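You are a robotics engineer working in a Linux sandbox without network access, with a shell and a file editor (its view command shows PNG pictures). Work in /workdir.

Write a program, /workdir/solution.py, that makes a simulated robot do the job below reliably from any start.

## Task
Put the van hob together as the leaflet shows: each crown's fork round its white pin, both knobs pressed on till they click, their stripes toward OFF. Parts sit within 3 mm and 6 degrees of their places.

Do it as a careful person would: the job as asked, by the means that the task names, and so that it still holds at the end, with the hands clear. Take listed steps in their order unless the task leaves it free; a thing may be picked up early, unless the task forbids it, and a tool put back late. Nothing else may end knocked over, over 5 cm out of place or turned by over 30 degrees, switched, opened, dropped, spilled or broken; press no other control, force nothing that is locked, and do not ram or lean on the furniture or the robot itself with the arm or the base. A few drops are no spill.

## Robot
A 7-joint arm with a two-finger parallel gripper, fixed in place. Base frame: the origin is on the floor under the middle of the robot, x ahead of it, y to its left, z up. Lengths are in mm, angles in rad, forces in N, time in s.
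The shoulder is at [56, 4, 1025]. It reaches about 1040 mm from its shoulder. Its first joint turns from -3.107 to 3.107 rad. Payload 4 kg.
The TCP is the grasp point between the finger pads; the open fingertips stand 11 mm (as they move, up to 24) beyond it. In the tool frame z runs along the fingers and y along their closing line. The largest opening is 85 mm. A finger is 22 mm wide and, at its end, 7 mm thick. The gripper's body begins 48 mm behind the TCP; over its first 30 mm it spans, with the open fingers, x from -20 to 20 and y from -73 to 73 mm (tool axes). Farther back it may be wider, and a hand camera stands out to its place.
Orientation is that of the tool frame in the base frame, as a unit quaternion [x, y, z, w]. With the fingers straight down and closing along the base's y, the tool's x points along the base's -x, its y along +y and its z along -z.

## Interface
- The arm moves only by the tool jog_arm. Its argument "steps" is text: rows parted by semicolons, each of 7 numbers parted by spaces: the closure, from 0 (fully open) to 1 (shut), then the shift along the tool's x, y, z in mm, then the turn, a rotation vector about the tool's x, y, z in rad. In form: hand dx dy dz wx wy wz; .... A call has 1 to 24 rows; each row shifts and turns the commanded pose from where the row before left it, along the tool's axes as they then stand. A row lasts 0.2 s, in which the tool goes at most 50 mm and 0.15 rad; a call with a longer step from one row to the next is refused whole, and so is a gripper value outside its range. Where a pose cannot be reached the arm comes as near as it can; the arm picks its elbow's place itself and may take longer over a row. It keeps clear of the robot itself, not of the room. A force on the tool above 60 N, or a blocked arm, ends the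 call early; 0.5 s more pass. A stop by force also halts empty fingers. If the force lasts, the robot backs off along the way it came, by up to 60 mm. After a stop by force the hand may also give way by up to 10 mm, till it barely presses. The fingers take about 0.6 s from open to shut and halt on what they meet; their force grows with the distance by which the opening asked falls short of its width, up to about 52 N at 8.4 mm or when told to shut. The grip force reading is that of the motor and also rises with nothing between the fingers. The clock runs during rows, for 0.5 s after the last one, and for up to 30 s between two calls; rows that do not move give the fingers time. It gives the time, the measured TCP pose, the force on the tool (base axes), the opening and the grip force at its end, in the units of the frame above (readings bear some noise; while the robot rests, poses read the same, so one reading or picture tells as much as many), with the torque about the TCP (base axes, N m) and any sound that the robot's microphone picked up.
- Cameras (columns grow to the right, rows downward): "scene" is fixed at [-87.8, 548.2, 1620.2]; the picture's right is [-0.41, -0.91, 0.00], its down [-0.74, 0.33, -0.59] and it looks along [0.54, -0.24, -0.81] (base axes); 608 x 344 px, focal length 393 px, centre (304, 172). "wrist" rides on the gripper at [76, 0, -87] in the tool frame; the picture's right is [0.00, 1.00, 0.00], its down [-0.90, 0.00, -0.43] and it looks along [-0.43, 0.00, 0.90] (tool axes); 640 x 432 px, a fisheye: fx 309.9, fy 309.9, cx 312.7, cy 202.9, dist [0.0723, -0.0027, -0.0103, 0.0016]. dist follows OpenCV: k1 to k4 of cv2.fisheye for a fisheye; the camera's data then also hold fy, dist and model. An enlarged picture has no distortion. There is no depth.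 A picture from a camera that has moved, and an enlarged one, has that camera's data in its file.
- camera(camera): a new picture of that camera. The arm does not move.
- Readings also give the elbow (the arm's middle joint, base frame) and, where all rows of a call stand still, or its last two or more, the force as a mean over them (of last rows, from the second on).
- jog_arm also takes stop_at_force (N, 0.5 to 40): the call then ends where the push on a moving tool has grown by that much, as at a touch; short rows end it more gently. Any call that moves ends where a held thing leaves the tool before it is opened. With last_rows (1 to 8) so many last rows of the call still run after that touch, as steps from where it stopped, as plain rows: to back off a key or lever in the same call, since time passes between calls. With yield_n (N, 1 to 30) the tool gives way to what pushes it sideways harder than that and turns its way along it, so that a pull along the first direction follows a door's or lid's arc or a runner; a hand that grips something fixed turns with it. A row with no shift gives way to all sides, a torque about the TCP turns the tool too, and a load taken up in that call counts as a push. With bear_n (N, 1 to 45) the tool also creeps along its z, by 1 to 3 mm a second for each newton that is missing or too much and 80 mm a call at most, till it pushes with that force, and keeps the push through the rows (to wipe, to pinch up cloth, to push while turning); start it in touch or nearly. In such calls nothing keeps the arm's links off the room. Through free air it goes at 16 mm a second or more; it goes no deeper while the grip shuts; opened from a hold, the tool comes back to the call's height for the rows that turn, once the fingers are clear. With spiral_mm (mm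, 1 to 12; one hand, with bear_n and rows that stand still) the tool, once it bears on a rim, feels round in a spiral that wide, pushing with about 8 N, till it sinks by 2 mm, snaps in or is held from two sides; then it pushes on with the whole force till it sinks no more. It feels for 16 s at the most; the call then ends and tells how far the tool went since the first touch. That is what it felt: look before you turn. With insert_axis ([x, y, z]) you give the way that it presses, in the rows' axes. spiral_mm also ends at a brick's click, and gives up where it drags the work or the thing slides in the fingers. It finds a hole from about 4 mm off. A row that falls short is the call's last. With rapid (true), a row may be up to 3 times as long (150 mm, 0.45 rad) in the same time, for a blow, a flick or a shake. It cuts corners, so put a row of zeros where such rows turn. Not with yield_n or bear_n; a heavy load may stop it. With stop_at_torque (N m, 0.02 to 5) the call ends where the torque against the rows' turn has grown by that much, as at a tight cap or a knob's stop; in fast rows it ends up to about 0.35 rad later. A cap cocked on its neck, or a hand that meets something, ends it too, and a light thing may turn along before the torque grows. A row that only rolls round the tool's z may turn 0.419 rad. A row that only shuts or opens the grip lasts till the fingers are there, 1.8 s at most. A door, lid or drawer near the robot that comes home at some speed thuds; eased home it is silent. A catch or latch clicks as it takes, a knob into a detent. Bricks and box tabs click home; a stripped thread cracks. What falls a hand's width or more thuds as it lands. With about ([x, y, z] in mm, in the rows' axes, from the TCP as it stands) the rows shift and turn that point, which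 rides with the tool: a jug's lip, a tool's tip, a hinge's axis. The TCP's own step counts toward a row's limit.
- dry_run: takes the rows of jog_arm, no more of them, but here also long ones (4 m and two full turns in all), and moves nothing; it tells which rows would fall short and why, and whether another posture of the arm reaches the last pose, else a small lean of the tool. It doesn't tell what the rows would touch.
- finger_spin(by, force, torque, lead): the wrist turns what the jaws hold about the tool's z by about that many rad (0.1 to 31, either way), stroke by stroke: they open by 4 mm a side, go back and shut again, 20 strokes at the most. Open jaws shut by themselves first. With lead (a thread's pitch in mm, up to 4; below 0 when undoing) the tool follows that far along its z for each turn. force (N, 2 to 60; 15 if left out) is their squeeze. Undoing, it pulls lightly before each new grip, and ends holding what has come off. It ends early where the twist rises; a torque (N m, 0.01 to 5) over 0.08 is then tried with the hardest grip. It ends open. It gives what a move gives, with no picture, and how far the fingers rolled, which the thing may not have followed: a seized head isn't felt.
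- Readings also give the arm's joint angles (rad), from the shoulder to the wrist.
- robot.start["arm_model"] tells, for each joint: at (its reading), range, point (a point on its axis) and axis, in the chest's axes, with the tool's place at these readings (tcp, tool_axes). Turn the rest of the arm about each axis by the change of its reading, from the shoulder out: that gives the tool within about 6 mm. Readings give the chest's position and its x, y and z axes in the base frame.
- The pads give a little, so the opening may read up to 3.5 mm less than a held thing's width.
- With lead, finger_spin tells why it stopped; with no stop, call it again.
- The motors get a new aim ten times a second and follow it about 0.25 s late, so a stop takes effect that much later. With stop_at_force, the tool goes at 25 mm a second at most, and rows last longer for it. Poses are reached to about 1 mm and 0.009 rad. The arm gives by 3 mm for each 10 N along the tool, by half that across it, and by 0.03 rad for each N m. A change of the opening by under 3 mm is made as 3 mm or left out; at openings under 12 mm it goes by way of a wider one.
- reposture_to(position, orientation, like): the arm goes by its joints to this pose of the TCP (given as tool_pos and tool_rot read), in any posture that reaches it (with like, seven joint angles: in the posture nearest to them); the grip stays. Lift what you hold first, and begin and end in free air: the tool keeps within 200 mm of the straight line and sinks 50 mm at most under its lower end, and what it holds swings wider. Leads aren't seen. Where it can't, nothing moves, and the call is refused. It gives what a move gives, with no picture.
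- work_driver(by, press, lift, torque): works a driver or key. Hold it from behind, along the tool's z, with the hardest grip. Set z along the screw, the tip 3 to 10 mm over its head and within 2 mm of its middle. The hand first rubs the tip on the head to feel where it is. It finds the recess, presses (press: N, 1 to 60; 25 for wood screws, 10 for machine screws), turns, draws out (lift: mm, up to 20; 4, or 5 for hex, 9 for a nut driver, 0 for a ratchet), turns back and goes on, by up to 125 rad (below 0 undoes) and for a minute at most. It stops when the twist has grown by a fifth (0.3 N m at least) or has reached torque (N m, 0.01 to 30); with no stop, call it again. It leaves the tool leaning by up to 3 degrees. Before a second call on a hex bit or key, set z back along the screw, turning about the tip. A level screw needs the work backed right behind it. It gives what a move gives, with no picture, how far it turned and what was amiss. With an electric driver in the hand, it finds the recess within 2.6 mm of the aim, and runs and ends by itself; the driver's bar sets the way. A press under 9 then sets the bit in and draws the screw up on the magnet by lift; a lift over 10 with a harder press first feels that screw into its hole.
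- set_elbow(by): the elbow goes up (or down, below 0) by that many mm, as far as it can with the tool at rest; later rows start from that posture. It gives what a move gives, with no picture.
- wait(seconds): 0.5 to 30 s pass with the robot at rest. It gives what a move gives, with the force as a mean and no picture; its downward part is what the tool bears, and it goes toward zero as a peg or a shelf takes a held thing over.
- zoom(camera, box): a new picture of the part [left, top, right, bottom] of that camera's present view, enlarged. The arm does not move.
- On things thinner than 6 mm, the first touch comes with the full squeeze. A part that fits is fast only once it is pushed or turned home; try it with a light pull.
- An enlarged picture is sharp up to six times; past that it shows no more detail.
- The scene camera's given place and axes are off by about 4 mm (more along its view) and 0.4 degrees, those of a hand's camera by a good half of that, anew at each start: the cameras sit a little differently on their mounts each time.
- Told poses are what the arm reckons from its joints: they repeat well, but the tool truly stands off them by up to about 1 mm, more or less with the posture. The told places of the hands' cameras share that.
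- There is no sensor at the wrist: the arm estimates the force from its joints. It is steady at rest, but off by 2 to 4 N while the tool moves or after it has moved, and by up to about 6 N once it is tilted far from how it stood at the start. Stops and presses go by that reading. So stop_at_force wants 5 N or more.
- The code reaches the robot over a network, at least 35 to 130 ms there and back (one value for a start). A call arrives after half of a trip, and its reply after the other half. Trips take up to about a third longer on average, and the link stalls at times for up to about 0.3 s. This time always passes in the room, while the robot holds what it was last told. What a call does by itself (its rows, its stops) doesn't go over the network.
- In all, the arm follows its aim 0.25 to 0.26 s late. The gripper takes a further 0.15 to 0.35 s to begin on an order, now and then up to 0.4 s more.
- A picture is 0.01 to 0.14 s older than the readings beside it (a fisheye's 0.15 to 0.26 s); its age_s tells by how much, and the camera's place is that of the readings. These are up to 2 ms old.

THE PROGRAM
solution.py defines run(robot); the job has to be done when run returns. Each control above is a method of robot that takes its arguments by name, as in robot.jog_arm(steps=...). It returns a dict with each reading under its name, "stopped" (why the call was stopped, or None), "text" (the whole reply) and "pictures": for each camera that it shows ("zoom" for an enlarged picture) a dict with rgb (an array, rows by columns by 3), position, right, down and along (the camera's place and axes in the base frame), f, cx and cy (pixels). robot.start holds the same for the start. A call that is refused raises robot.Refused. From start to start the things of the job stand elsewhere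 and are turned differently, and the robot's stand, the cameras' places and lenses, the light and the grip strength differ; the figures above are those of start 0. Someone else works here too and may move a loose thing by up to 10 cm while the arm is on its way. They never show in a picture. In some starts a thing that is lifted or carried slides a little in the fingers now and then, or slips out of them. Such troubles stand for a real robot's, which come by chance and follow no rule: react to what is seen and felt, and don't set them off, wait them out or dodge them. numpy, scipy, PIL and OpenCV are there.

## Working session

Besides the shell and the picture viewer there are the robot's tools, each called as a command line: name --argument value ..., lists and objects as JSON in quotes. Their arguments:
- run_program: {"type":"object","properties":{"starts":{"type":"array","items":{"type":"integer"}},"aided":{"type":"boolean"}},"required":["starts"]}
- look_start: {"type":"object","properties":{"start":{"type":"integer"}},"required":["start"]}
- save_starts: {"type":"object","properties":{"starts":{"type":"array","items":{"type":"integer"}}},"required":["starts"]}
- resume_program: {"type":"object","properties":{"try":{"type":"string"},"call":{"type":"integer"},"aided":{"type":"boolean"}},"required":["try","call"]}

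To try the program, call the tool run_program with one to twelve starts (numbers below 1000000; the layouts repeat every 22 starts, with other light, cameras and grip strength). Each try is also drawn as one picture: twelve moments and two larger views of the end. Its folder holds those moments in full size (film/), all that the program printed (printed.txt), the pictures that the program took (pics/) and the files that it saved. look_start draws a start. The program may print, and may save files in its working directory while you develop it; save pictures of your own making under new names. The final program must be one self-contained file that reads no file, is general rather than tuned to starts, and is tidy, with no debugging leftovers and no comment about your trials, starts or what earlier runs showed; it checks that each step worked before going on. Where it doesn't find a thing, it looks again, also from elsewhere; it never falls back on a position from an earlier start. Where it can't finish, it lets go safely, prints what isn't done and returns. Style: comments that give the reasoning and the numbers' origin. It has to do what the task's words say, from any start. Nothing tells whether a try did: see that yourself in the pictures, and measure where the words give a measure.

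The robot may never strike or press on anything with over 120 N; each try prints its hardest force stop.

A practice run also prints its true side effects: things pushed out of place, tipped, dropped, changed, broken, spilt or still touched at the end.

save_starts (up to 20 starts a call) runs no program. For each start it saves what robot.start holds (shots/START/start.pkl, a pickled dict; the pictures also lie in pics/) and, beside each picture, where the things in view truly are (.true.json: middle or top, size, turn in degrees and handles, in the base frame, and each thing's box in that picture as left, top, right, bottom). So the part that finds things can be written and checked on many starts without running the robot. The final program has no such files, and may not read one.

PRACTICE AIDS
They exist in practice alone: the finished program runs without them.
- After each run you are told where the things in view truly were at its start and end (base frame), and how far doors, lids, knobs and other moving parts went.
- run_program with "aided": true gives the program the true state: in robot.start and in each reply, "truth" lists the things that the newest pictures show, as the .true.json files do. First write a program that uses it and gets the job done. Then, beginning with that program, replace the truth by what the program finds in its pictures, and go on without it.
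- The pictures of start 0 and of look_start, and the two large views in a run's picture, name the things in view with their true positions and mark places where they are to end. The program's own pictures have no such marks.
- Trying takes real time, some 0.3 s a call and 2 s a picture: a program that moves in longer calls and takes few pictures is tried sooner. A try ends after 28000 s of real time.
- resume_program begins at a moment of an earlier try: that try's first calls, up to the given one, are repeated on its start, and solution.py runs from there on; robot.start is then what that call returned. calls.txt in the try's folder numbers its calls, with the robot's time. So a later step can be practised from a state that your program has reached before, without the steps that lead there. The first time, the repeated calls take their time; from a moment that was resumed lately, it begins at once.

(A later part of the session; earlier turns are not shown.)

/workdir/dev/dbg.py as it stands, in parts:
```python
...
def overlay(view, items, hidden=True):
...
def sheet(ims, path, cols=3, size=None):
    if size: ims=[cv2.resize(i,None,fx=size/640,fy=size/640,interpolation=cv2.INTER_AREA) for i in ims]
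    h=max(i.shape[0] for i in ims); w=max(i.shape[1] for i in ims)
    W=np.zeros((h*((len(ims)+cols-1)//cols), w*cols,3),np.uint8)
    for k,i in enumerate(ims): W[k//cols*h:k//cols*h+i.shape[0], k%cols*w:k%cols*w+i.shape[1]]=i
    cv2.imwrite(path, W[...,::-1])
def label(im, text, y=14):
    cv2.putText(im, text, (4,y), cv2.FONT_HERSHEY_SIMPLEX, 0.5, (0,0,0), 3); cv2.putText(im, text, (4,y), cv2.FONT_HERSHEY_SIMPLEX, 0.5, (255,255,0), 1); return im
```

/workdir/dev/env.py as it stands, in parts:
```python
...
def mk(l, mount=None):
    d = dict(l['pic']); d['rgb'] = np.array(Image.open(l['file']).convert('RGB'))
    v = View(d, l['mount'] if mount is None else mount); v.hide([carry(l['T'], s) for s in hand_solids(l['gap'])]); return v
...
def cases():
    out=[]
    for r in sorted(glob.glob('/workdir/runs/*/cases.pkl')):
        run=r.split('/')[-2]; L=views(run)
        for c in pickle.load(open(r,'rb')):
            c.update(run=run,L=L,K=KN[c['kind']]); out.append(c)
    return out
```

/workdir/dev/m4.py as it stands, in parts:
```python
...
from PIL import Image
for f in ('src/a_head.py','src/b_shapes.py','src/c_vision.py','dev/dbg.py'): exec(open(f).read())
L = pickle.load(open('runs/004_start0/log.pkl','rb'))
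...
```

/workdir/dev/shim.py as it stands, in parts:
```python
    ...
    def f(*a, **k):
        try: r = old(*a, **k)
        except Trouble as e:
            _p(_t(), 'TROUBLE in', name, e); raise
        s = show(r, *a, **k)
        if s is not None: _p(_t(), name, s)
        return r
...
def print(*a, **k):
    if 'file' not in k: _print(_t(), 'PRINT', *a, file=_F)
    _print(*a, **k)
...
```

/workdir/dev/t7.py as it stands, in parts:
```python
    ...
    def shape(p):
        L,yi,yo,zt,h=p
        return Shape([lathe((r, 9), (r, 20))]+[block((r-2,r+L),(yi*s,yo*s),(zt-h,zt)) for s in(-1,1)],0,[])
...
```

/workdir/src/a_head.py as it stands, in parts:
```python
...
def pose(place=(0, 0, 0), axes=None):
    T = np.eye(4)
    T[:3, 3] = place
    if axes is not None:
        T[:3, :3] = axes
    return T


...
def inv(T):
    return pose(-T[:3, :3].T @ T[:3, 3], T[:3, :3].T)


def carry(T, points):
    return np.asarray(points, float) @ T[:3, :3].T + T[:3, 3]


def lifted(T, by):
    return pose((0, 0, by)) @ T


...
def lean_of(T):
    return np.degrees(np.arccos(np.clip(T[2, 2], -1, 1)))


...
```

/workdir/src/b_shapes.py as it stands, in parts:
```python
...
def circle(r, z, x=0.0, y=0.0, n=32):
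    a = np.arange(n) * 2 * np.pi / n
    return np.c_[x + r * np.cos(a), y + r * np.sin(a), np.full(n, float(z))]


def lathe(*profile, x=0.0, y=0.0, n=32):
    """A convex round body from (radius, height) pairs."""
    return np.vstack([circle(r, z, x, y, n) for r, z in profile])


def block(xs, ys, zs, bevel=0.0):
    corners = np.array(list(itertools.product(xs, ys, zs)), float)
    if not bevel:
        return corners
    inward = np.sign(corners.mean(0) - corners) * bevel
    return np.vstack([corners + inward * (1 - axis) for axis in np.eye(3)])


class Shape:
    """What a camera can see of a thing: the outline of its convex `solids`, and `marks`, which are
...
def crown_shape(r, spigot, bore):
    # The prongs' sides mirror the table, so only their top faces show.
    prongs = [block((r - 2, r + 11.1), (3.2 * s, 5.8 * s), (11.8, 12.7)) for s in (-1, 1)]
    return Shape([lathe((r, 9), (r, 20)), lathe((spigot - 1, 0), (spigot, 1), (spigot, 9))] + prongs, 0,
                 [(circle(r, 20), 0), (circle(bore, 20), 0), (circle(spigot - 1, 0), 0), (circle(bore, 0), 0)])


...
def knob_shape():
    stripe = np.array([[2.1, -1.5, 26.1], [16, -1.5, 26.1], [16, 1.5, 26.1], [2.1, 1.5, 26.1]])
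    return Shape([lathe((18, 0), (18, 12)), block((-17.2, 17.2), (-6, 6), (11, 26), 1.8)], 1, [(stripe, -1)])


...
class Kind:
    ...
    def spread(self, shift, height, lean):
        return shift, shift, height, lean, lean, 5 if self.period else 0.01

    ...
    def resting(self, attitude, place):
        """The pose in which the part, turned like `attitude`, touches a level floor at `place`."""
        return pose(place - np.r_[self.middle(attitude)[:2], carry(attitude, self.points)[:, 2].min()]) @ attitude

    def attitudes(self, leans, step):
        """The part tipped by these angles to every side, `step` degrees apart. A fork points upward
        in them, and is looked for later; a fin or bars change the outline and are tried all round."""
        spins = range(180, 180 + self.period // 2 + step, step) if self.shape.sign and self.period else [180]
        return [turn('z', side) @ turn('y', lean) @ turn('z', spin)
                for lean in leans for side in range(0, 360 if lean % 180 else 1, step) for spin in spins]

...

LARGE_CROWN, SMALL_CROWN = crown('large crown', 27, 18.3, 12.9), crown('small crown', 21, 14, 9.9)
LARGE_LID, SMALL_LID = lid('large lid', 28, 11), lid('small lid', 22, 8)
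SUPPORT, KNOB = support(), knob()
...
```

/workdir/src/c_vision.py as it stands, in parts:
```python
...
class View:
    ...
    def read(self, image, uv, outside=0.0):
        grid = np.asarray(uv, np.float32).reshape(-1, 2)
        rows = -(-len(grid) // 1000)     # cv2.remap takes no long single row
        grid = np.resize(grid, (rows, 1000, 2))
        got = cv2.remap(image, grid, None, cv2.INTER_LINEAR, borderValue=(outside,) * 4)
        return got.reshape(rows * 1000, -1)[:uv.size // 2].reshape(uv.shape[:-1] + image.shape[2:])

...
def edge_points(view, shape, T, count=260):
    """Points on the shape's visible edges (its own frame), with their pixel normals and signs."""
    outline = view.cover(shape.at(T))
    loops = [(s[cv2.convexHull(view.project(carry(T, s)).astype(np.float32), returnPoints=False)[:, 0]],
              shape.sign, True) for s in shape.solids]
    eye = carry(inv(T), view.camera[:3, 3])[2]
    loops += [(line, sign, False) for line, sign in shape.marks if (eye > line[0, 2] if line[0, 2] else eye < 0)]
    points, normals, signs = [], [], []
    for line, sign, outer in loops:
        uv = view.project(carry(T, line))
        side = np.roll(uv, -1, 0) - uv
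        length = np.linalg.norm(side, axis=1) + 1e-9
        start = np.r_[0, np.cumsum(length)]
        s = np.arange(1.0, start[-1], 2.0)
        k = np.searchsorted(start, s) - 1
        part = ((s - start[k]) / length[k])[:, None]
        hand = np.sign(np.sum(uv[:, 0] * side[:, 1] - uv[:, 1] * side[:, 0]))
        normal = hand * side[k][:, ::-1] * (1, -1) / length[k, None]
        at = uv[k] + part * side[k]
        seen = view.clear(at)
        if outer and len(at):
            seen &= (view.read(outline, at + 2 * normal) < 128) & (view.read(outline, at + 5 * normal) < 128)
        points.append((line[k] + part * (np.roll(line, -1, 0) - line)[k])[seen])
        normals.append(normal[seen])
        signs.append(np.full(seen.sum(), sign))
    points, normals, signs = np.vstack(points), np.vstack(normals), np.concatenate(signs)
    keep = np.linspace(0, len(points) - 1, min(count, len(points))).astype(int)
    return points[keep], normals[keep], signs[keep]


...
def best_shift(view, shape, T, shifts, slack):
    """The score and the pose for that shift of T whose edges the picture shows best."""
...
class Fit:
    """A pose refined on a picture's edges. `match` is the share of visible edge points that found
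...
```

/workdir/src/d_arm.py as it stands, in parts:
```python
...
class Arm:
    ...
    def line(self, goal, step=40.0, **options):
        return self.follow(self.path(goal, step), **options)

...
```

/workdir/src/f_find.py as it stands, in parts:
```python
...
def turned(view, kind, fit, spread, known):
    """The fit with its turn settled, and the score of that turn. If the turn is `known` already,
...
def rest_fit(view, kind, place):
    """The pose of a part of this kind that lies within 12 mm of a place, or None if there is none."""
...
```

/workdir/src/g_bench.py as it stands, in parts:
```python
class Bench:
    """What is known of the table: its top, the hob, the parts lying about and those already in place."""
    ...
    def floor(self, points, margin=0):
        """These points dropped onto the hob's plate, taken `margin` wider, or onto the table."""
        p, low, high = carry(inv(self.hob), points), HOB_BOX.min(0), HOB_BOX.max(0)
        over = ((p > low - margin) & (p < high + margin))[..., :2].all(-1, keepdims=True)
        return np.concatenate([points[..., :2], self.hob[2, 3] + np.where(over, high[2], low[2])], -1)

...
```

View /workdir/pics/m.png

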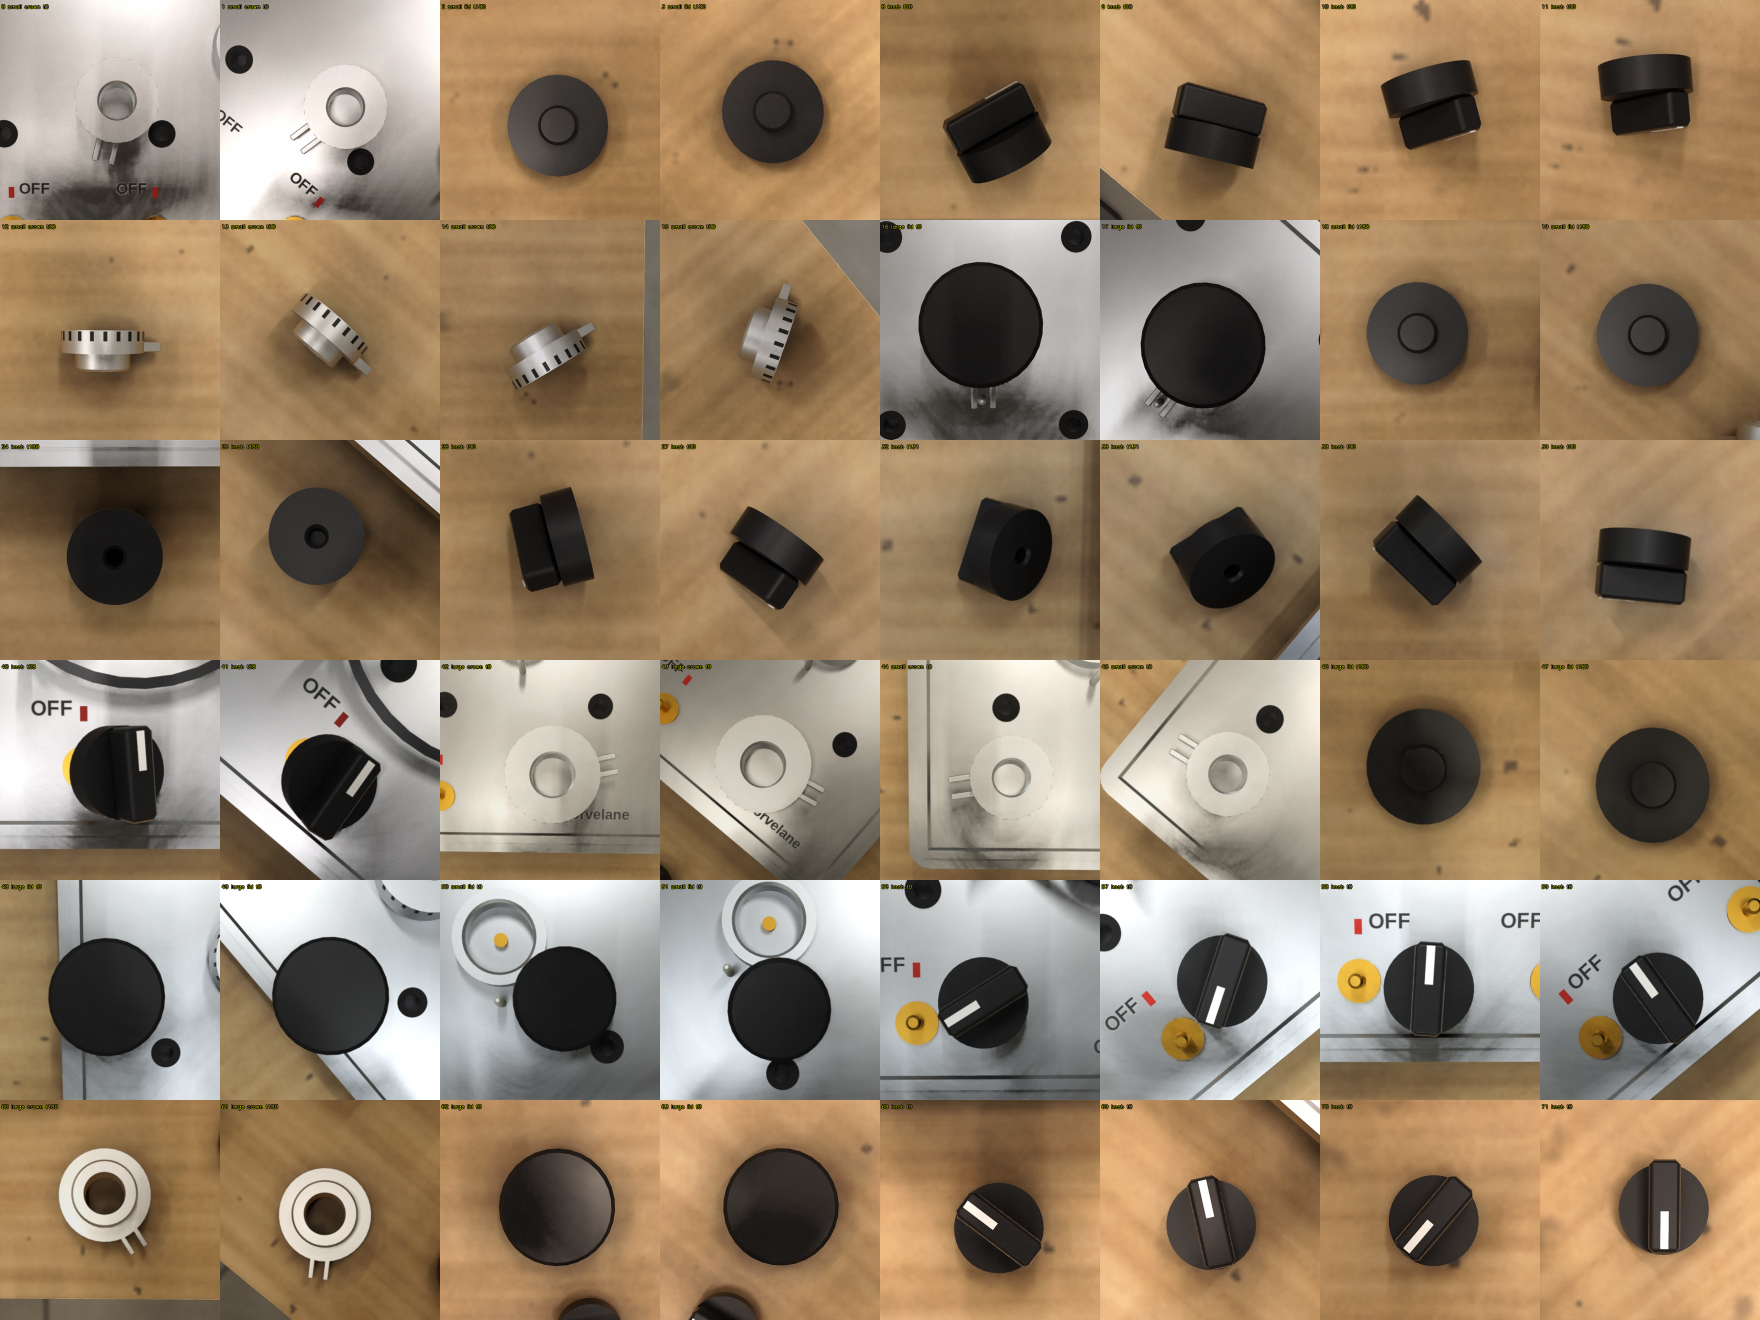

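```bash
cd /workdir && cat > dev/t14.py <<'E'
exec(open('/workdir/dev/env.py').read())
import time
C=cases(); sel=[int(x) for x in sys.argv[1:]] or range(len(C)); ims=[]; bad=0
for n in sel:
    c=C[n]; k=c['K']; v=mk(c['L'][c['zoom']]); t=time.time(); T=rest_fit(v,k,c['place']); dt=time.time()-t; tr=c['truth']
    if T is None: s='NONE'; ok=False; ims.append(label(cv2.resize(overlay(v,[]),(640,640)),'%d none'%n,24))
    else:
        m=carry(T,(5.5 if 'crown' in k.name else 0,0,k.height/2)); e=m-tr['centre']; f=Fit(v,k.shape,T,(.01,)*6,reach=0.1)
        ok=np.linalg.norm(e[:2])<3.5 and abs(e[2])<4 and abs(lean_of(T)-tr['tilt'])<7; s='m%.2f err %s lean %.0f'%(f.match,e.round(1),lean_of(T))
        if not ok or len(sys.argv)>1: ims.append(label(cv2.resize(overlay(v,[f]),(640,640)),'%d %s'%(n,s),24))
    bad+=not ok
    print(n,'ok ' if ok else 'BAD',k.name,'tilt',tr['tilt'],s,'%.1fs'%dt,flush=True)
print('bad',bad)
if ims: sheet(ims,'pics/m.png',5,320)
E
python3 dev/t14.py
```

```text
0 ok  small crown tilt 0 m0.57 err [0.6 0.5 0.9] lean 0 1.1s
1 ok  small crown tilt 0 m0.84 err [0.5 0.6 1. ] lean 0 0.3s
2 ok  small lid tilt 180 m0.67 err [ 0.4 -0.1  2.7] lean 174 0.5s
3 ok  small lid tilt 180 m0.66 err [ 0.2 -0.2  2.6] lean 175 0.5s
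4 ok  pan support tilt 0 m0.79 err [-0.2  0.1  0.7] lean 0 0.4s
5 ok  pan support tilt 0 m0.88 err [ 0.2 -0.1  0.6] lean 0 0.4s
6 ok  pan support tilt 20 m0.74 err [-0.3  0.1  1.1] lean 19 2.1s
7 ok  pan support tilt 20 m0.58 err [-0.2 -0.2  1.2] lean 20 2.3s
8 BAD knob tilt 90 m0.56 err [-0.4 -0.3 -0.7] lean 119 4.4s
9 ok  knob tilt 90 m0.49 err [-0.4  0.   2.1] lean 91 3.9s
10 ok  knob tilt 90 m0.58 err [0.1 0.1 2.1] lean 90 3.3s
11 BAD knob tilt 90 m0.68 err [ 0.6  0.9 -1.9] lean 110 3.1s
12 BAD small crown tilt 90 NONE 0.8s
13 BAD small crown tilt 90 NONE 0.8s
14 BAD small crown tilt 90 NONE 0.8s
15 BAD small crown tilt 90 NONE 0.8s
16 ok  large lid tilt 0 m1.00 err [-1.   1.   1.4] lean 0 0.4s
17 ok  large lid tilt 0 m1.00 err [-0.7  0.6  1.5] lean 1 0.4s
18 ok  small lid tilt 180 m0.48 err [-0.1  1.1  3.5] lean 174 0.4s
19 ok  small lid tilt 180 m0.54 err [-0.2  0.6  3.4] lean 174 0.4s
20 ok  pan support tilt 0 m0.72 err [-0.8  1.1  1.5] lean 0 1.8s
21 ok  pan support tilt 0 m0.79 err [-0.8  1.1  1.6] lean 0 0.3s
22 ok  pan support tilt 1 m0.31 err [-0.5  1.6 -0.8] lean 1 1.9s
23 ok  pan support tilt 1 m0.36 err [-0.7  1.8 -0.9] lean 1 2.0s
24 BAD knob tilt 180 NONE 3.3s
25 BAD knob tilt 180 NONE 3.1s
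26 ok  knob tilt 90 m0.45 err [-0.   0.3  2.8] lean 91 2.9s
27 ok  knob tilt 90 m0.84 err [-0.2  0.6  2.8] lean 90 2.9s
28 ok  pan support tilt 0 m0.65 err [ 0.7 -0.2  0.8] lean 0 1.7s
29 ok  pan support tilt 0 m0.70 err [ 0.4 -0.2  0.7] lean 0 1.8s
30 ok  pan support tilt 3 m0.21 err [ 0.7 -0.5 -1.2] lean 3 2.0s
31 ok  pan support tilt 3 m0.23 err [ 0.8 -0.2 -1.2] lean 3 2.0s
32 ok  knob tilt 131 m0.99 err [0.1 0.2 0.9] lean 131 3.4s
33 ok  knob tilt 131 m0.98 err [0.2 0.3 1. ] lean 131 3.4s
34 ok  pan support tilt 27 m0.78 err [-1.  -1.6  1.8] lean 27 2.0s
35 ok  pan support tilt 27 m0.72 err [-0.8 -1.6  1.7] lean 27 2.1s
36 BAD pan support tilt 7 NONE 2.1s
37 ok  pan support tilt 7 m0.39 err [-0.6  1.2 -0.1] lean 5 2.1s
38 ok  knob tilt 90 m0.69 err [-0.2 -0.9  3.1] lean 91 3.5s
39 ok  knob tilt 90 m0.62 err [-0.4 -1.3  2.9] lean 90 3.6s
40 BAD knob tilt 28 NONE 3.5s
41 BAD knob tilt 28 NONE 3.2s
42 ok  large crown tilt 0 m0.71 err [0.3 1.3 1.9] lean 0 0.9s
43 ok  large crown tilt 0 m0.77 err [-0.1  1.1  1.9] lean 0 0.9s
44 ok  small crown tilt 0 m0.57 err [0.1 1.6 0.6] lean 0 1.0s
45 ok  small crown tilt 0 m0.74 err [-0.2  1.3  0.9] lean 0 1.0s
46 ok  large lid tilt 180 m0.48 err [-0.   1.1  3.2] lean 176 0.5s
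47 ok  large lid tilt 180 m0.46 err [0.2 0.9 3.3] lean 175 0.4s
48 ok  large lid tilt 0 m0.95 err [ 0.4 -1.  -0.3] lean 0 0.0s
49 ok  large lid tilt 0 m1.00 err [ 0.7 -1.3 -0. ] lean 0 0.0s
50 ok  small lid tilt 9 m0.65 err [ 0.6 -1.7 -1.7] lean 10 0.5s
51 ok  small lid tilt 9 m0.66 err [ 0.6 -1.5 -1.8] lean 9 0.5s
52 BAD pan support tilt 26 NONE 2.0s
53 BAD pan support tilt 26 NONE 2.0s
54 ok  pan support tilt 20 m0.39 err [ 1.  -1.4 -1.9] lean 21 2.0s
55 ok  pan support tilt 20 m0.41 err [ 0.8 -1.5 -1.9] lean 21 2.0s
56 ok  knob tilt 0 m0.85 err [-0.2 -1.1  0.2] lean 0 0.3s
57 ok  knob tilt 0 m0.97 err [ 0.3 -1.4  0.2] lean 0 0.3s
58 ok  knob tilt 0 m0.94 err [ 0.8 -1.6 -0.2] lean 0 0.3s
59 ok  knob tilt 0 m0.94 err [ 0.7 -1.8  0.3] lean 0 0.3s
60 BAD large crown tilt 180 m0.76 err [-0.2 -0.1 -6.4] lean 0 0.9s
61 BAD large crown tilt 180 m0.83 err [-0.  -0.2 -6.3] lean 0 0.3s
62 ok  large lid tilt 0 m0.91 err [ 0.5 -0.5  0.5] lean 0 0.1s
63 ok  large lid tilt 0 m0.95 err [ 0.5 -0.9  0.8] lean 0 0.0s
64 ok  pan support tilt 0 m0.83 err [ 0.1 -0.5  0.8] lean 0 0.4s
65 ok  pan support tilt 0 m0.90 err [ 0.3 -0.4  1. ] lean 0 0.4s
66 ok  pan support tilt 0 m0.78 err [-0.1 -0.6  0.5] lean 0 2.0s
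67 ok  pan support tilt 0 m0.85 err [-0.2 -1.2  0.6] lean 0 0.4s
68 ok  knob tilt 0 m0.95 err [-0.  -0.7  1.1] lean 0 0.3s
69 ok  knob tilt 0 m0.94 err [ 0.1 -0.9  1.4] lean 0 0.3s
70 ok  knob tilt 0 m0.93 err [ 0.1 -0.2  1.4] lean 0 0.3s
71 ok  knob tilt 0 m0.98 err [ 0.2 -0.2  1.1] lean 0 0.3s
bad 15
```

```bash
cd /workdir && grep -H "PRINT" runs/00[789]_start*/dev.txt | grep -v "hob is together" | cut -c1-190; cat dev/t14.py >/dev/null; python3 dev/t14.py 8 11 12 13 14 15 24 40 41 60 | tail -1
```

```text
runs/009_start10/dev.txt: 189.6 PRINT Trying again: the arm stopped: stopped in row 5: the held thing left the tool; the commanded pose is now the measured one.
runs/009_start12/dev.txt:  68.3 PRINT Trying again: the large crown is not where it was.
runs/009_start12/dev.txt: 416.1 PRINT Trying again: the arm stopped: stopped in row 2: the held thing left the tool; the commanded pose is now the measured one.
runs/009_start15/dev.txt:  79.5 PRINT Trying again: the arm stopped: stopped in row 6: the held thing left the tool; the commanded pose is now the measured one.
runs/009_start15/dev.txt: 301.2 PRINT Trying again: the pan support is not where it was.
runs/009_start16/dev.txt: 280.7 PRINT Trying again: the pan support is not where it was.
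runs/009_start19/dev.txt:  63.9 PRINT Trying again: the large crown is not where it was.
runs/009_start5/dev.txt: 291.3 PRINT Trying again: the arm stopped: stopped in row 2: the held thing left the tool; the commanded pose is now the measured one.
runs/009_start5/dev.txt: 316.8 PRINT Trying again: the pan support is not where it was.
runs/009_start8/dev.txt: 132.5 PRINT Trying again: the fingers closed to 32.4 mm, which is not the small crown.
runs/009_start8/dev.txt: 231.8 PRINT Trying again: the arm stopped: stopped in row 3: the held thing left the tool; the commanded pose is now the measured one.
runs/009_start8/dev.txt: 260.9 PRINT Trying again: the arm does not get to [-122.  132.  910.].
runs/009_start8/dev.txt: 287.8 PRINT Trying again: the arm does not get to [-122.  132.  910.].
runs/009_start8/dev.txt: 316.3 PRINT Trying again: the arm does not get to [-122.  132.  910.].
runs/009_start8/dev.txt: 345.7 PRINT Trying again: the arm does not get to [-122.  132.  910.].
runs/009_start8/dev.txt: 374.3 PRINT Trying again: the arm does not get to [-122.  132.  910.].
runs/009_start8/dev.txt: 377.0 PRINT Stopped: the large lid could not be fitted.
runs/009_start8/dev.txt: 387.2 PRINT Not done: large lid, small lid, left pan support, right pan support, left knob, right knob.
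bad 10
```

```bash
cd /workdir && python3 - <<'E'
exec(open('dev/env.py').read())
C=cases()
sheet([cv2.resize(mk(C[n]['L'][C[n]['zoom']]).rgb.astype(np.uint8)[130:530,120:520],(640,640),interpolation=cv2.INTER_CUBIC) for n in (12,13,14,60,25,33)],'pics/m2.png',3,560)
E
```

```text
(no output)
```

View /workdir/pics/m2.png

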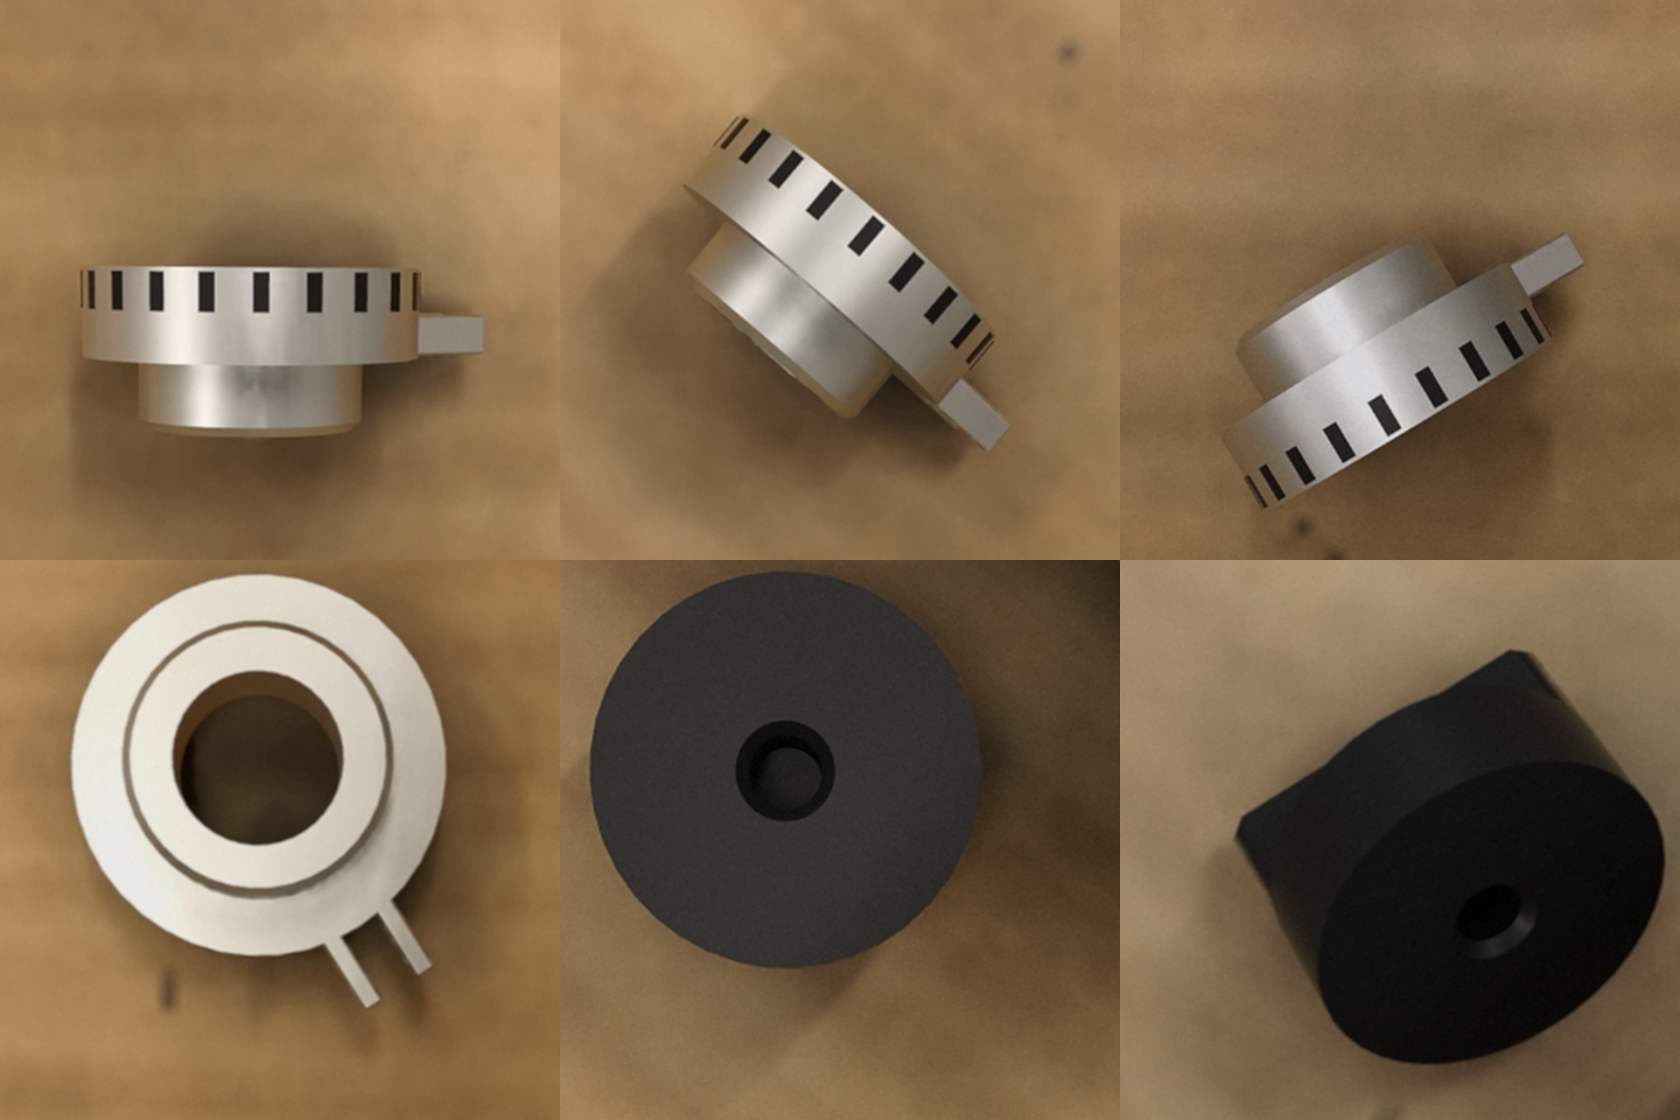

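```bash
cd /workdir && python3 - <<'E'
import re
p='src/b_shapes.py'; s=open(p).read()
s=s.replace("""[(circle(r, 20), 0), (circle(bore, 20), 0), (circle(spigot - 1, 0), 0), (circle(bore, 0), 0)])""",
"""[(circle(r, 20), 0), (circle(bore, 20), 0), (circle(spigot - 1, 0), -1), (circle(bore - 0.9, 0), 0)])""")
s=s.replace("""    return Shape([lathe((18, 0), (18, 12)), block((-17.2, 17.2), (-6, 6), (11, 26), 1.8)], 1, [(stripe, -1)])""",
"""    return Shape([lathe((18, 0), (18, 12)), block((-17.2, 17.2), (-6, 6), (11, 26), 1.8)], 1,
                 [(stripe, -1), (circle(4.6, 0), 0)])""")
open(p,'w').write(s)
E
cat > dev/t15.py <<'E'
exec(open('/workdir/dev/env.py').read())
import time
C=cases(); ims=[]
for n in [int(x) for x in sys.argv[1:]]:
    c=C[n]; kind=c['K']; view=mk(c['L'][c['zoom']]); b=Bench(c['hob']); place=c['place']; tr=c['truth']
    def hover(T):
        p=carry(T,kind.points); return (p-b.floor(p))[:,2].min()
    G=[kind.resting(A,place) for A in kind.attitudes((0,15,30,*kind.leans),30 if kind is KNOB else 20)]; G=[lifted(T,-hover(T)) for T in G]
    pitch=2; steps=np.arange(-12,12.1,2); shifts=np.array([pose((x,y,0)) for x in steps for y in steps]); t=time.time()
    R=sorted((best_shift(view,kind.shape,T,shifts,pitch) for T in G),key=lambda s:-s[0]); spread=kind.spread(6,8,12)
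    print(n,kind.name,tr['tilt'],len(G),'%.1fs'%(time.time()-t)); fs=[]
    for s,T in R[:10]:
        f=Fit(view,kind.shape,T,spread,reach=3); g,sc=turned(view,kind,f,spread,False); fs.append(g)
        print('   %.2f l%.0f -> m%.2f l%.0f h%.1f -> m%.2f t%.2f l%.0f h%.1f'%(s,lean_of(T),f.match,lean_of(f.pose),hover(f.pose),g.match,sc,lean_of(g.pose),hover(g.pose)))
    ims.append(cv2.resize(overlay(view,[max(fs,key=lambda f:f.match)]),(640,640)))
sheet(ims,'pics/m.png',4,420)
E
python3 dev/t15.py 8 12 13 14 15 24 40 60
```

```text
8 knob 90 350 2.9s
   0.68 l90 -> m0.34 l91 h3.9 -> m0.37 t0.76 l91 h6.2
   0.60 l90 -> m0.52 l92 h-2.4 -> m0.62 t0.76 l91 h-3.5
   0.59 l90 -> m0.24 l84 h3.2 -> m0.22 t0.32 l85 h3.7
   0.59 l90 -> m0.65 l90 h-2.4 -> m0.62 t0.83 l90 h-1.7
   0.58 l130 -> m0.57 l120 h0.6 -> m0.59 t0.84 l119 h0.8
   0.58 l130 -> m0.25 l128 h-2.1 -> m0.26 t0.29 l129 h0.1
   0.57 l90 -> m0.40 l93 h5.2 -> m0.43 t0.80 l92 h6.9
   0.57 l130 -> m0.22 l135 h-4.0 -> m0.22 t0.24 l136 h-4.8
   0.57 l130 -> m0.50 l121 h3.3 -> m0.51 t0.51 l120 h4.4
   0.56 l130 -> m0.22 l137 h-0.6 -> m0.23 t0.52 l136 h-0.2
12 small crown 90 56 0.5s
   0.49 l90 -> m0.90 l90 h0.5 -> m0.90 t0.42 l90 h0.4
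   0.42 l90 -> m0.48 l90 h-7.3 -> m0.57 t0.22 l90 h-18.8
   0.32 l90 -> m0.19 l91 h-5.4 -> m0.21 t0.37 l91 h-7.5
   0.30 l90 -> m0.31 l90 h1.0 -> m0.64 t0.31 l90 h-11.3
   0.30 l90 -> m0.12 l97 h-1.4 -> m0.13 t0.35 l96 h-0.6
   0.27 l90 -> m0.12 l99 h-0.1 -> m0.12 t0.65 l99 h-6.8
   0.26 l90 -> m0.09 l91 h-2.8 -> m0.10 t0.15 l92 h-15.1
   0.25 l90 -> m0.08 l90 h-1.1 -> m0.05 t0.08 l90 h-1.3
   0.25 l90 -> m0.15 l92 h-0.6 -> m0.16 t0.25 l92 h-10.6
   0.24 l90 -> m0.11 l83 h1.9 -> m0.16 t0.22 l84 h-0.5
13 small crown 90 56 0.4s
   0.56 l90 -> m0.55 l90 h-0.5 -> m0.62 t0.37 l90 h-11.3
   0.52 l90 -> m0.30 l90 h0.8 -> m0.29 t0.11 l89 h4.5
   0.35 l90 -> m0.25 l88 h1.6 -> m0.35 t0.24 l88 h1.1
   0.30 l90 -> m0.62 l89 h-10.6 -> m0.61 t0.19 l89 h-10.9
   0.30 l90 -> m0.09 l92 h-2.4 -> m0.06 t0.15 l92 h-3.0
   0.30 l90 -> m0.27 l90 h4.0 -> m0.17 t0.24 l91 h2.9
   0.30 l90 -> m0.09 l90 h0.8 -> m0.11 t0.12 l90 h2.4
   0.28 l90 -> m0.06 l89 h0.3 -> m0.07 t0.24 l90 h-11.6
   0.28 l90 -> m0.12 l91 h-0.5 -> m0.17 t0.13 l91 h-10.6
   0.26 l90 -> m0.06 l91 h-0.7 -> m0.07 t0.05 l91 h-0.6
14 small crown 90 56 0.4s
   0.56 l90 -> m0.49 l90 h-3.8 -> m0.50 t0.39 l92 h-4.3
   0.53 l90 -> m0.31 l84 h-5.3 -> m0.31 t0.18 l84 h-17.1
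   0.31 l90 -> m0.18 l86 h3.8 -> m0.22 t0.19 l86 h4.1
   0.30 l90 -> m0.23 l88 h-4.6 -> m0.53 t0.32 l89 h-10.9
   0.25 l90 -> m0.05 l90 h-0.0 -> m0.04 t0.04 l91 h-0.1
   0.25 l90 -> m0.22 l89 h2.0 -> m0.18 t0.33 l89 h0.1
   0.25 l90 -> m0.06 l88 h-1.0 -> m0.08 t0.04 l89 h-12.0
   0.25 l90 -> m0.13 l96 h-1.9 -> m0.11 t0.34 l96 h-2.7
   0.24 l90 -> m0.09 l95 h-0.2 -> m0.11 t0.33 l95 h-10.1
   0.24 l90 -> m0.17 l90 h0.3 -> m0.17 t0.34 l91 h-10.1
15 small crown 90 56 0.4s
   0.45 l90 -> m0.32 l84 h-6.0 -> m0.31 t0.15 l84 h-17.6
   0.44 l90 -> m0.47 l90 h-11.1 -> m0.47 t0.19 l90 h-12.0
   0.30 l90 -> m0.24 l87 h-4.8 -> m0.24 t0.20 l87 h-5.3
   0.30 l90 -> m0.81 l89 h2.0 -> m0.79 t0.29 l89 h1.9
   0.29 l90 -> m0.12 l90 h-0.2 -> m0.09 t0.30 l90 h-0.4
   0.26 l90 -> m0.18 l85 h1.7 -> m0.17 t0.09 l84 h3.0
   0.26 l90 -> m0.10 l93 h0.1 -> m0.14 t0.28 l93 h2.4
   0.26 l90 -> m0.06 l92 h-0.2 -> m0.05 t0.07 l93 h-0.9
   0.26 l90 -> m0.06 l87 h1.0 -> m0.07 t0.05 l86 h1.8
   0.25 l90 -> m0.18 l91 h-0.5 -> m0.19 t0.25 l91 h-12.2
24 knob 180 350 2.6s
   0.73 l180 -> m0.92 l178 h-0.2 -> m0.93 t0.00 l178 h-0.2
   0.72 l180 -> m0.92 l178 h-0.0 -> m0.92 t0.00 l178 h-0.0
   0.72 l180 -> m0.89 l179 h0.1 -> m0.91 t0.00 l178 h-0.3
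   0.72 l180 -> m0.93 l178 h-0.3 -> m0.92 t0.00 l178 h-0.3
   0.72 l180 -> m0.93 l178 h-0.3 -> m0.92 t0.00 l178 h-0.3
   0.70 l180 -> m0.91 l178 h-0.4 -> m0.92 t0.00 l178 h-0.4
   0.69 l180 -> m0.90 l178 h-0.3 -> m0.90 t0.00 l178 h-0.3
   0.56 l30 -> m0.42 l33 h-0.2 -> m0.37 t0.07 l37 h-0.9
   0.55 l15 -> m0.60 l11 h11.0 -> m0.62 t0.04 l11 h11.2
   0.55 l30 -> m0.43 l30 h0.8 -> m0.38 t0.06 l33 h-0.2
40 knob 28 350 2.8s
   0.72 l15 -> m0.52 l21 h0.9 -> m0.57 t0.32 l22 h1.0
   0.71 l130 -> m0.36 l140 h-5.8 -> m0.37 t0.46 l140 h-5.7
   0.70 l15 -> m0.50 l20 h1.0 -> m0.58 t0.30 l21 h1.2
   0.70 l130 -> m0.36 l143 h-4.8 -> m0.41 t0.47 l144 h-3.4
   0.69 l180 -> m0.49 l174 h-2.7 -> m0.49 t0.00 l174 h-2.7
   0.69 l180 -> m0.50 l174 h-2.2 -> m0.51 t0.00 l174 h-2.2
   0.69 l30 -> m0.67 l28 h1.2 -> m0.79 t0.85 l27 h1.0
   0.69 l180 -> m0.50 l174 h-2.7 -> m0.52 t0.00 l173 h-2.9
   0.69 l180 -> m0.53 l173 h-2.7 -> m0.53 t0.00 l173 h-2.8
   0.69 l180 -> m0.52 l173 h-2.5 -> m0.51 t0.00 l173 h-2.5
60 large crown 180 56 0.4s
   0.82 l180 -> m0.53 l179 h0.5 -> m0.65 t0.81 l179 h0.5
   0.75 l15 -> m0.71 l1 h-8.2 -> m0.81 t0.79 l1 h-8.4
   0.74 l15 -> m0.73 l1 h-8.2 -> m0.79 t0.81 l1 h-8.4
   0.72 l15 -> m0.81 l1 h-8.2 -> m0.80 t0.81 l1 h-8.4
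   0.70 l15 -> m0.72 l1 h-8.3 -> m0.79 t0.81 l1 h-8.4
   0.66 l15 -> m0.72 l1 h-8.4 -> m0.79 t0.78 l1 h-8.4
   0.66 l15 -> m0.72 l1 h-8.4 -> m0.81 t0.79 l1 h-8.4
   0.65 l15 -> m0.72 l1 h-8.3 -> m0.79 t0.82 l1 h-8.4
   0.64 l15 -> m0.72 l1 h-8.5 -> m0.79 t0.80 l1 h-8.4
   0.63 l15 -> m0.71 l1 h-8.4 -> m0.79 t0.81 l1 h-8.4
```

View /workdir/pics/m.png

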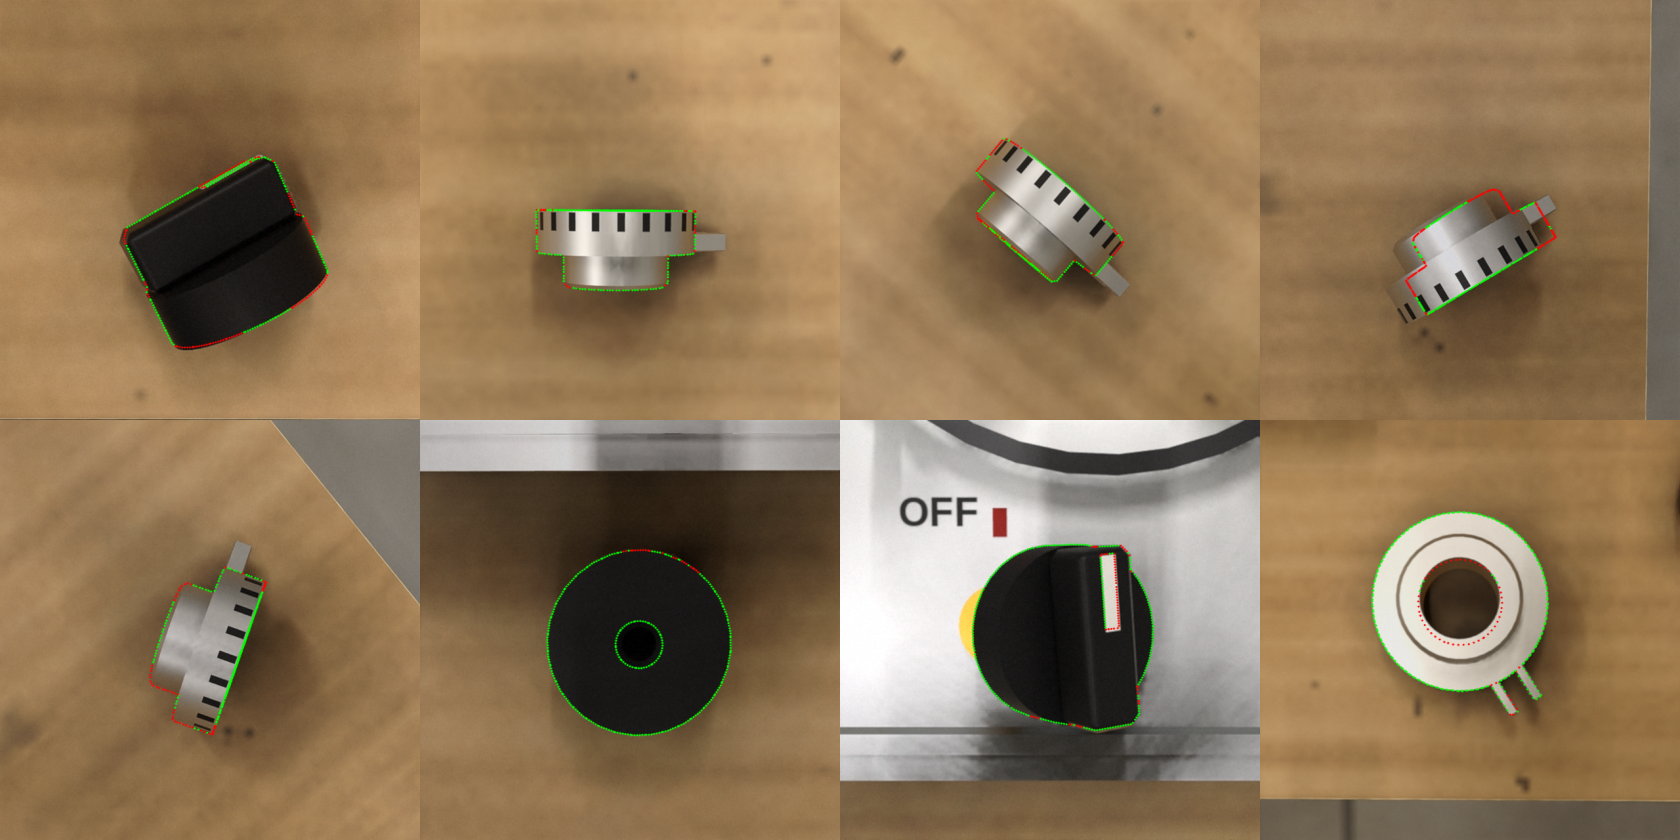

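```bash
cd /workdir && python3 - <<'E'
p='src/b_shapes.py'; s=open(p).read()
s=s.replace("lathe((spigot - 1, 0), (spigot, 1), (spigot, 9))","lathe((spigot - 0.8, 0), (spigot, 0.8), (spigot, 9))")
s=s.replace("(circle(spigot - 1, 0), -1), (circle(bore - 0.9, 0), 0)","(circle(spigot - 0.8, 0), -1), (circle(bore - 1, 0), 0)")
s=s.replace("27, 18.3, 12.9","27, 18.8, 12.9").replace("21, 14, 9.9","21, 13.8, 9.9")
open(p,'w').write(s)
p='src/c_vision.py'; s=open(p).read()
s=s.replace("""    eye = carry(inv(T), view.camera[:3, 3])[2]
    loops += [(line, sign, False) for line, sign in shape.marks if (eye > line[0, 2] if line[0, 2] else eye < 0)]
""","""    eye = carry(inv(T), view.camera[:3, 3])
    facing = eye[2] / np.linalg.norm(eye)       # marks seen nearly edge-on tell nothing
    loops += [(line, sign, False) for line, sign in shape.marks if (facing if line[0, 2] else -facing) > 0.3]
""")
open(p,'w').write(s)
E
python3 dev/t15.py 8 12 13 14 15 40 60 61 | awk '/^[0-9]/{n=0} n++<5'
```

```text
8 knob 90 350 3.2s
   0.76 l90 -> m0.33 l92 h4.0 -> m0.36 t0.73 l91 h7.1
   0.68 l90 -> m0.63 l90 h-1.5 -> m0.80 t0.80 l90 h-0.7
   0.66 l90 -> m0.24 l84 h3.1 -> m0.23 t0.31 l84 h3.6
   0.64 l90 -> m0.47 l98 h-1.7 -> m0.40 t0.56 l100 h-1.7
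12 small crown 90 56 0.5s
   0.49 l90 -> m0.79 l90 h-1.9 -> m0.81 t0.43 l90 h-3.9
   0.43 l90 -> m0.29 l90 h10.6 -> m0.30 t0.40 l90 h-0.5
   0.33 l90 -> m0.27 l90 h-1.9 -> m0.30 t0.36 l91 h-4.0
   0.30 l90 -> m0.19 l96 h0.3 -> m0.20 t0.35 l96 h2.6
13 small crown 90 56 0.5s
   0.52 l90 -> m0.45 l89 h1.6 -> m0.42 t0.17 l89 h4.4
   0.39 l90 -> m0.37 l89 h-2.3 -> m0.35 t0.26 l89 h-13.8
   0.30 l90 -> m0.08 l91 h-2.3 -> m0.10 t0.14 l92 h-2.9
   0.29 l90 -> m0.13 l88 h1.0 -> m0.14 t0.22 l88 h-9.8
14 small crown 90 56 0.6s
   0.45 l90 -> m0.32 l86 h2.3 -> m0.40 t0.15 l90 h-3.2
   0.42 l90 -> m0.35 l91 h-3.8 -> m0.35 t0.37 l91 h-14.4
   0.30 l90 -> m0.12 l89 h-1.7 -> m0.11 t0.14 l90 h-3.9
   0.28 l90 -> m0.23 l88 h1.2 -> m0.25 t0.27 l88 h1.2
15 small crown 90 56 0.5s
   0.44 l90 -> m0.32 l86 h1.8 -> m0.40 t0.18 l90 h-14.2
   0.44 l90 -> m0.31 l90 h-1.4 -> m0.23 t0.18 l90 h-5.7
   0.31 l90 -> m0.21 l90 h1.7 -> m0.23 t0.36 l91 h4.7
   0.30 l90 -> m0.36 l90 h0.7 -> m0.28 t0.27 l90 h0.9
40 knob 28 350 3.3s
   0.72 l15 -> m0.52 l21 h0.9 -> m0.57 t0.32 l22 h1.0
   0.71 l130 -> m0.36 l140 h-5.8 -> m0.37 t0.46 l140 h-5.7
   0.70 l15 -> m0.50 l20 h1.0 -> m0.58 t0.30 l21 h1.2
   0.70 l130 -> m0.36 l143 h-4.8 -> m0.41 t0.47 l144 h-3.4
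60 large crown 180 56 0.5s
   0.73 l15 -> m0.71 l1 h-8.2 -> m0.79 t0.81 l1 h-8.4
   0.73 l15 -> m0.72 l1 h-8.2 -> m0.80 t0.82 l1 h-8.4
   0.73 l180 -> m0.83 l180 h0.4 -> m0.96 t0.83 l180 h0.4
   0.72 l15 -> m0.81 l1 h-8.3 -> m0.80 t0.81 l1 h-8.4
61 large crown 180 56 0.5s
   0.75 l180 -> m0.82 l180 h0.7 -> m0.94 t0.84 l180 h0.7
   0.74 l15 -> m0.75 l1 h-8.0 -> m0.83 t0.84 l0 h-7.9
   0.74 l15 -> m0.75 l1 h-8.0 -> m0.83 t0.83 l1 h-8.0
   0.74 l15 -> m0.77 l1 h-8.0 -> m0.83 t0.84 l0 h-7.9
```

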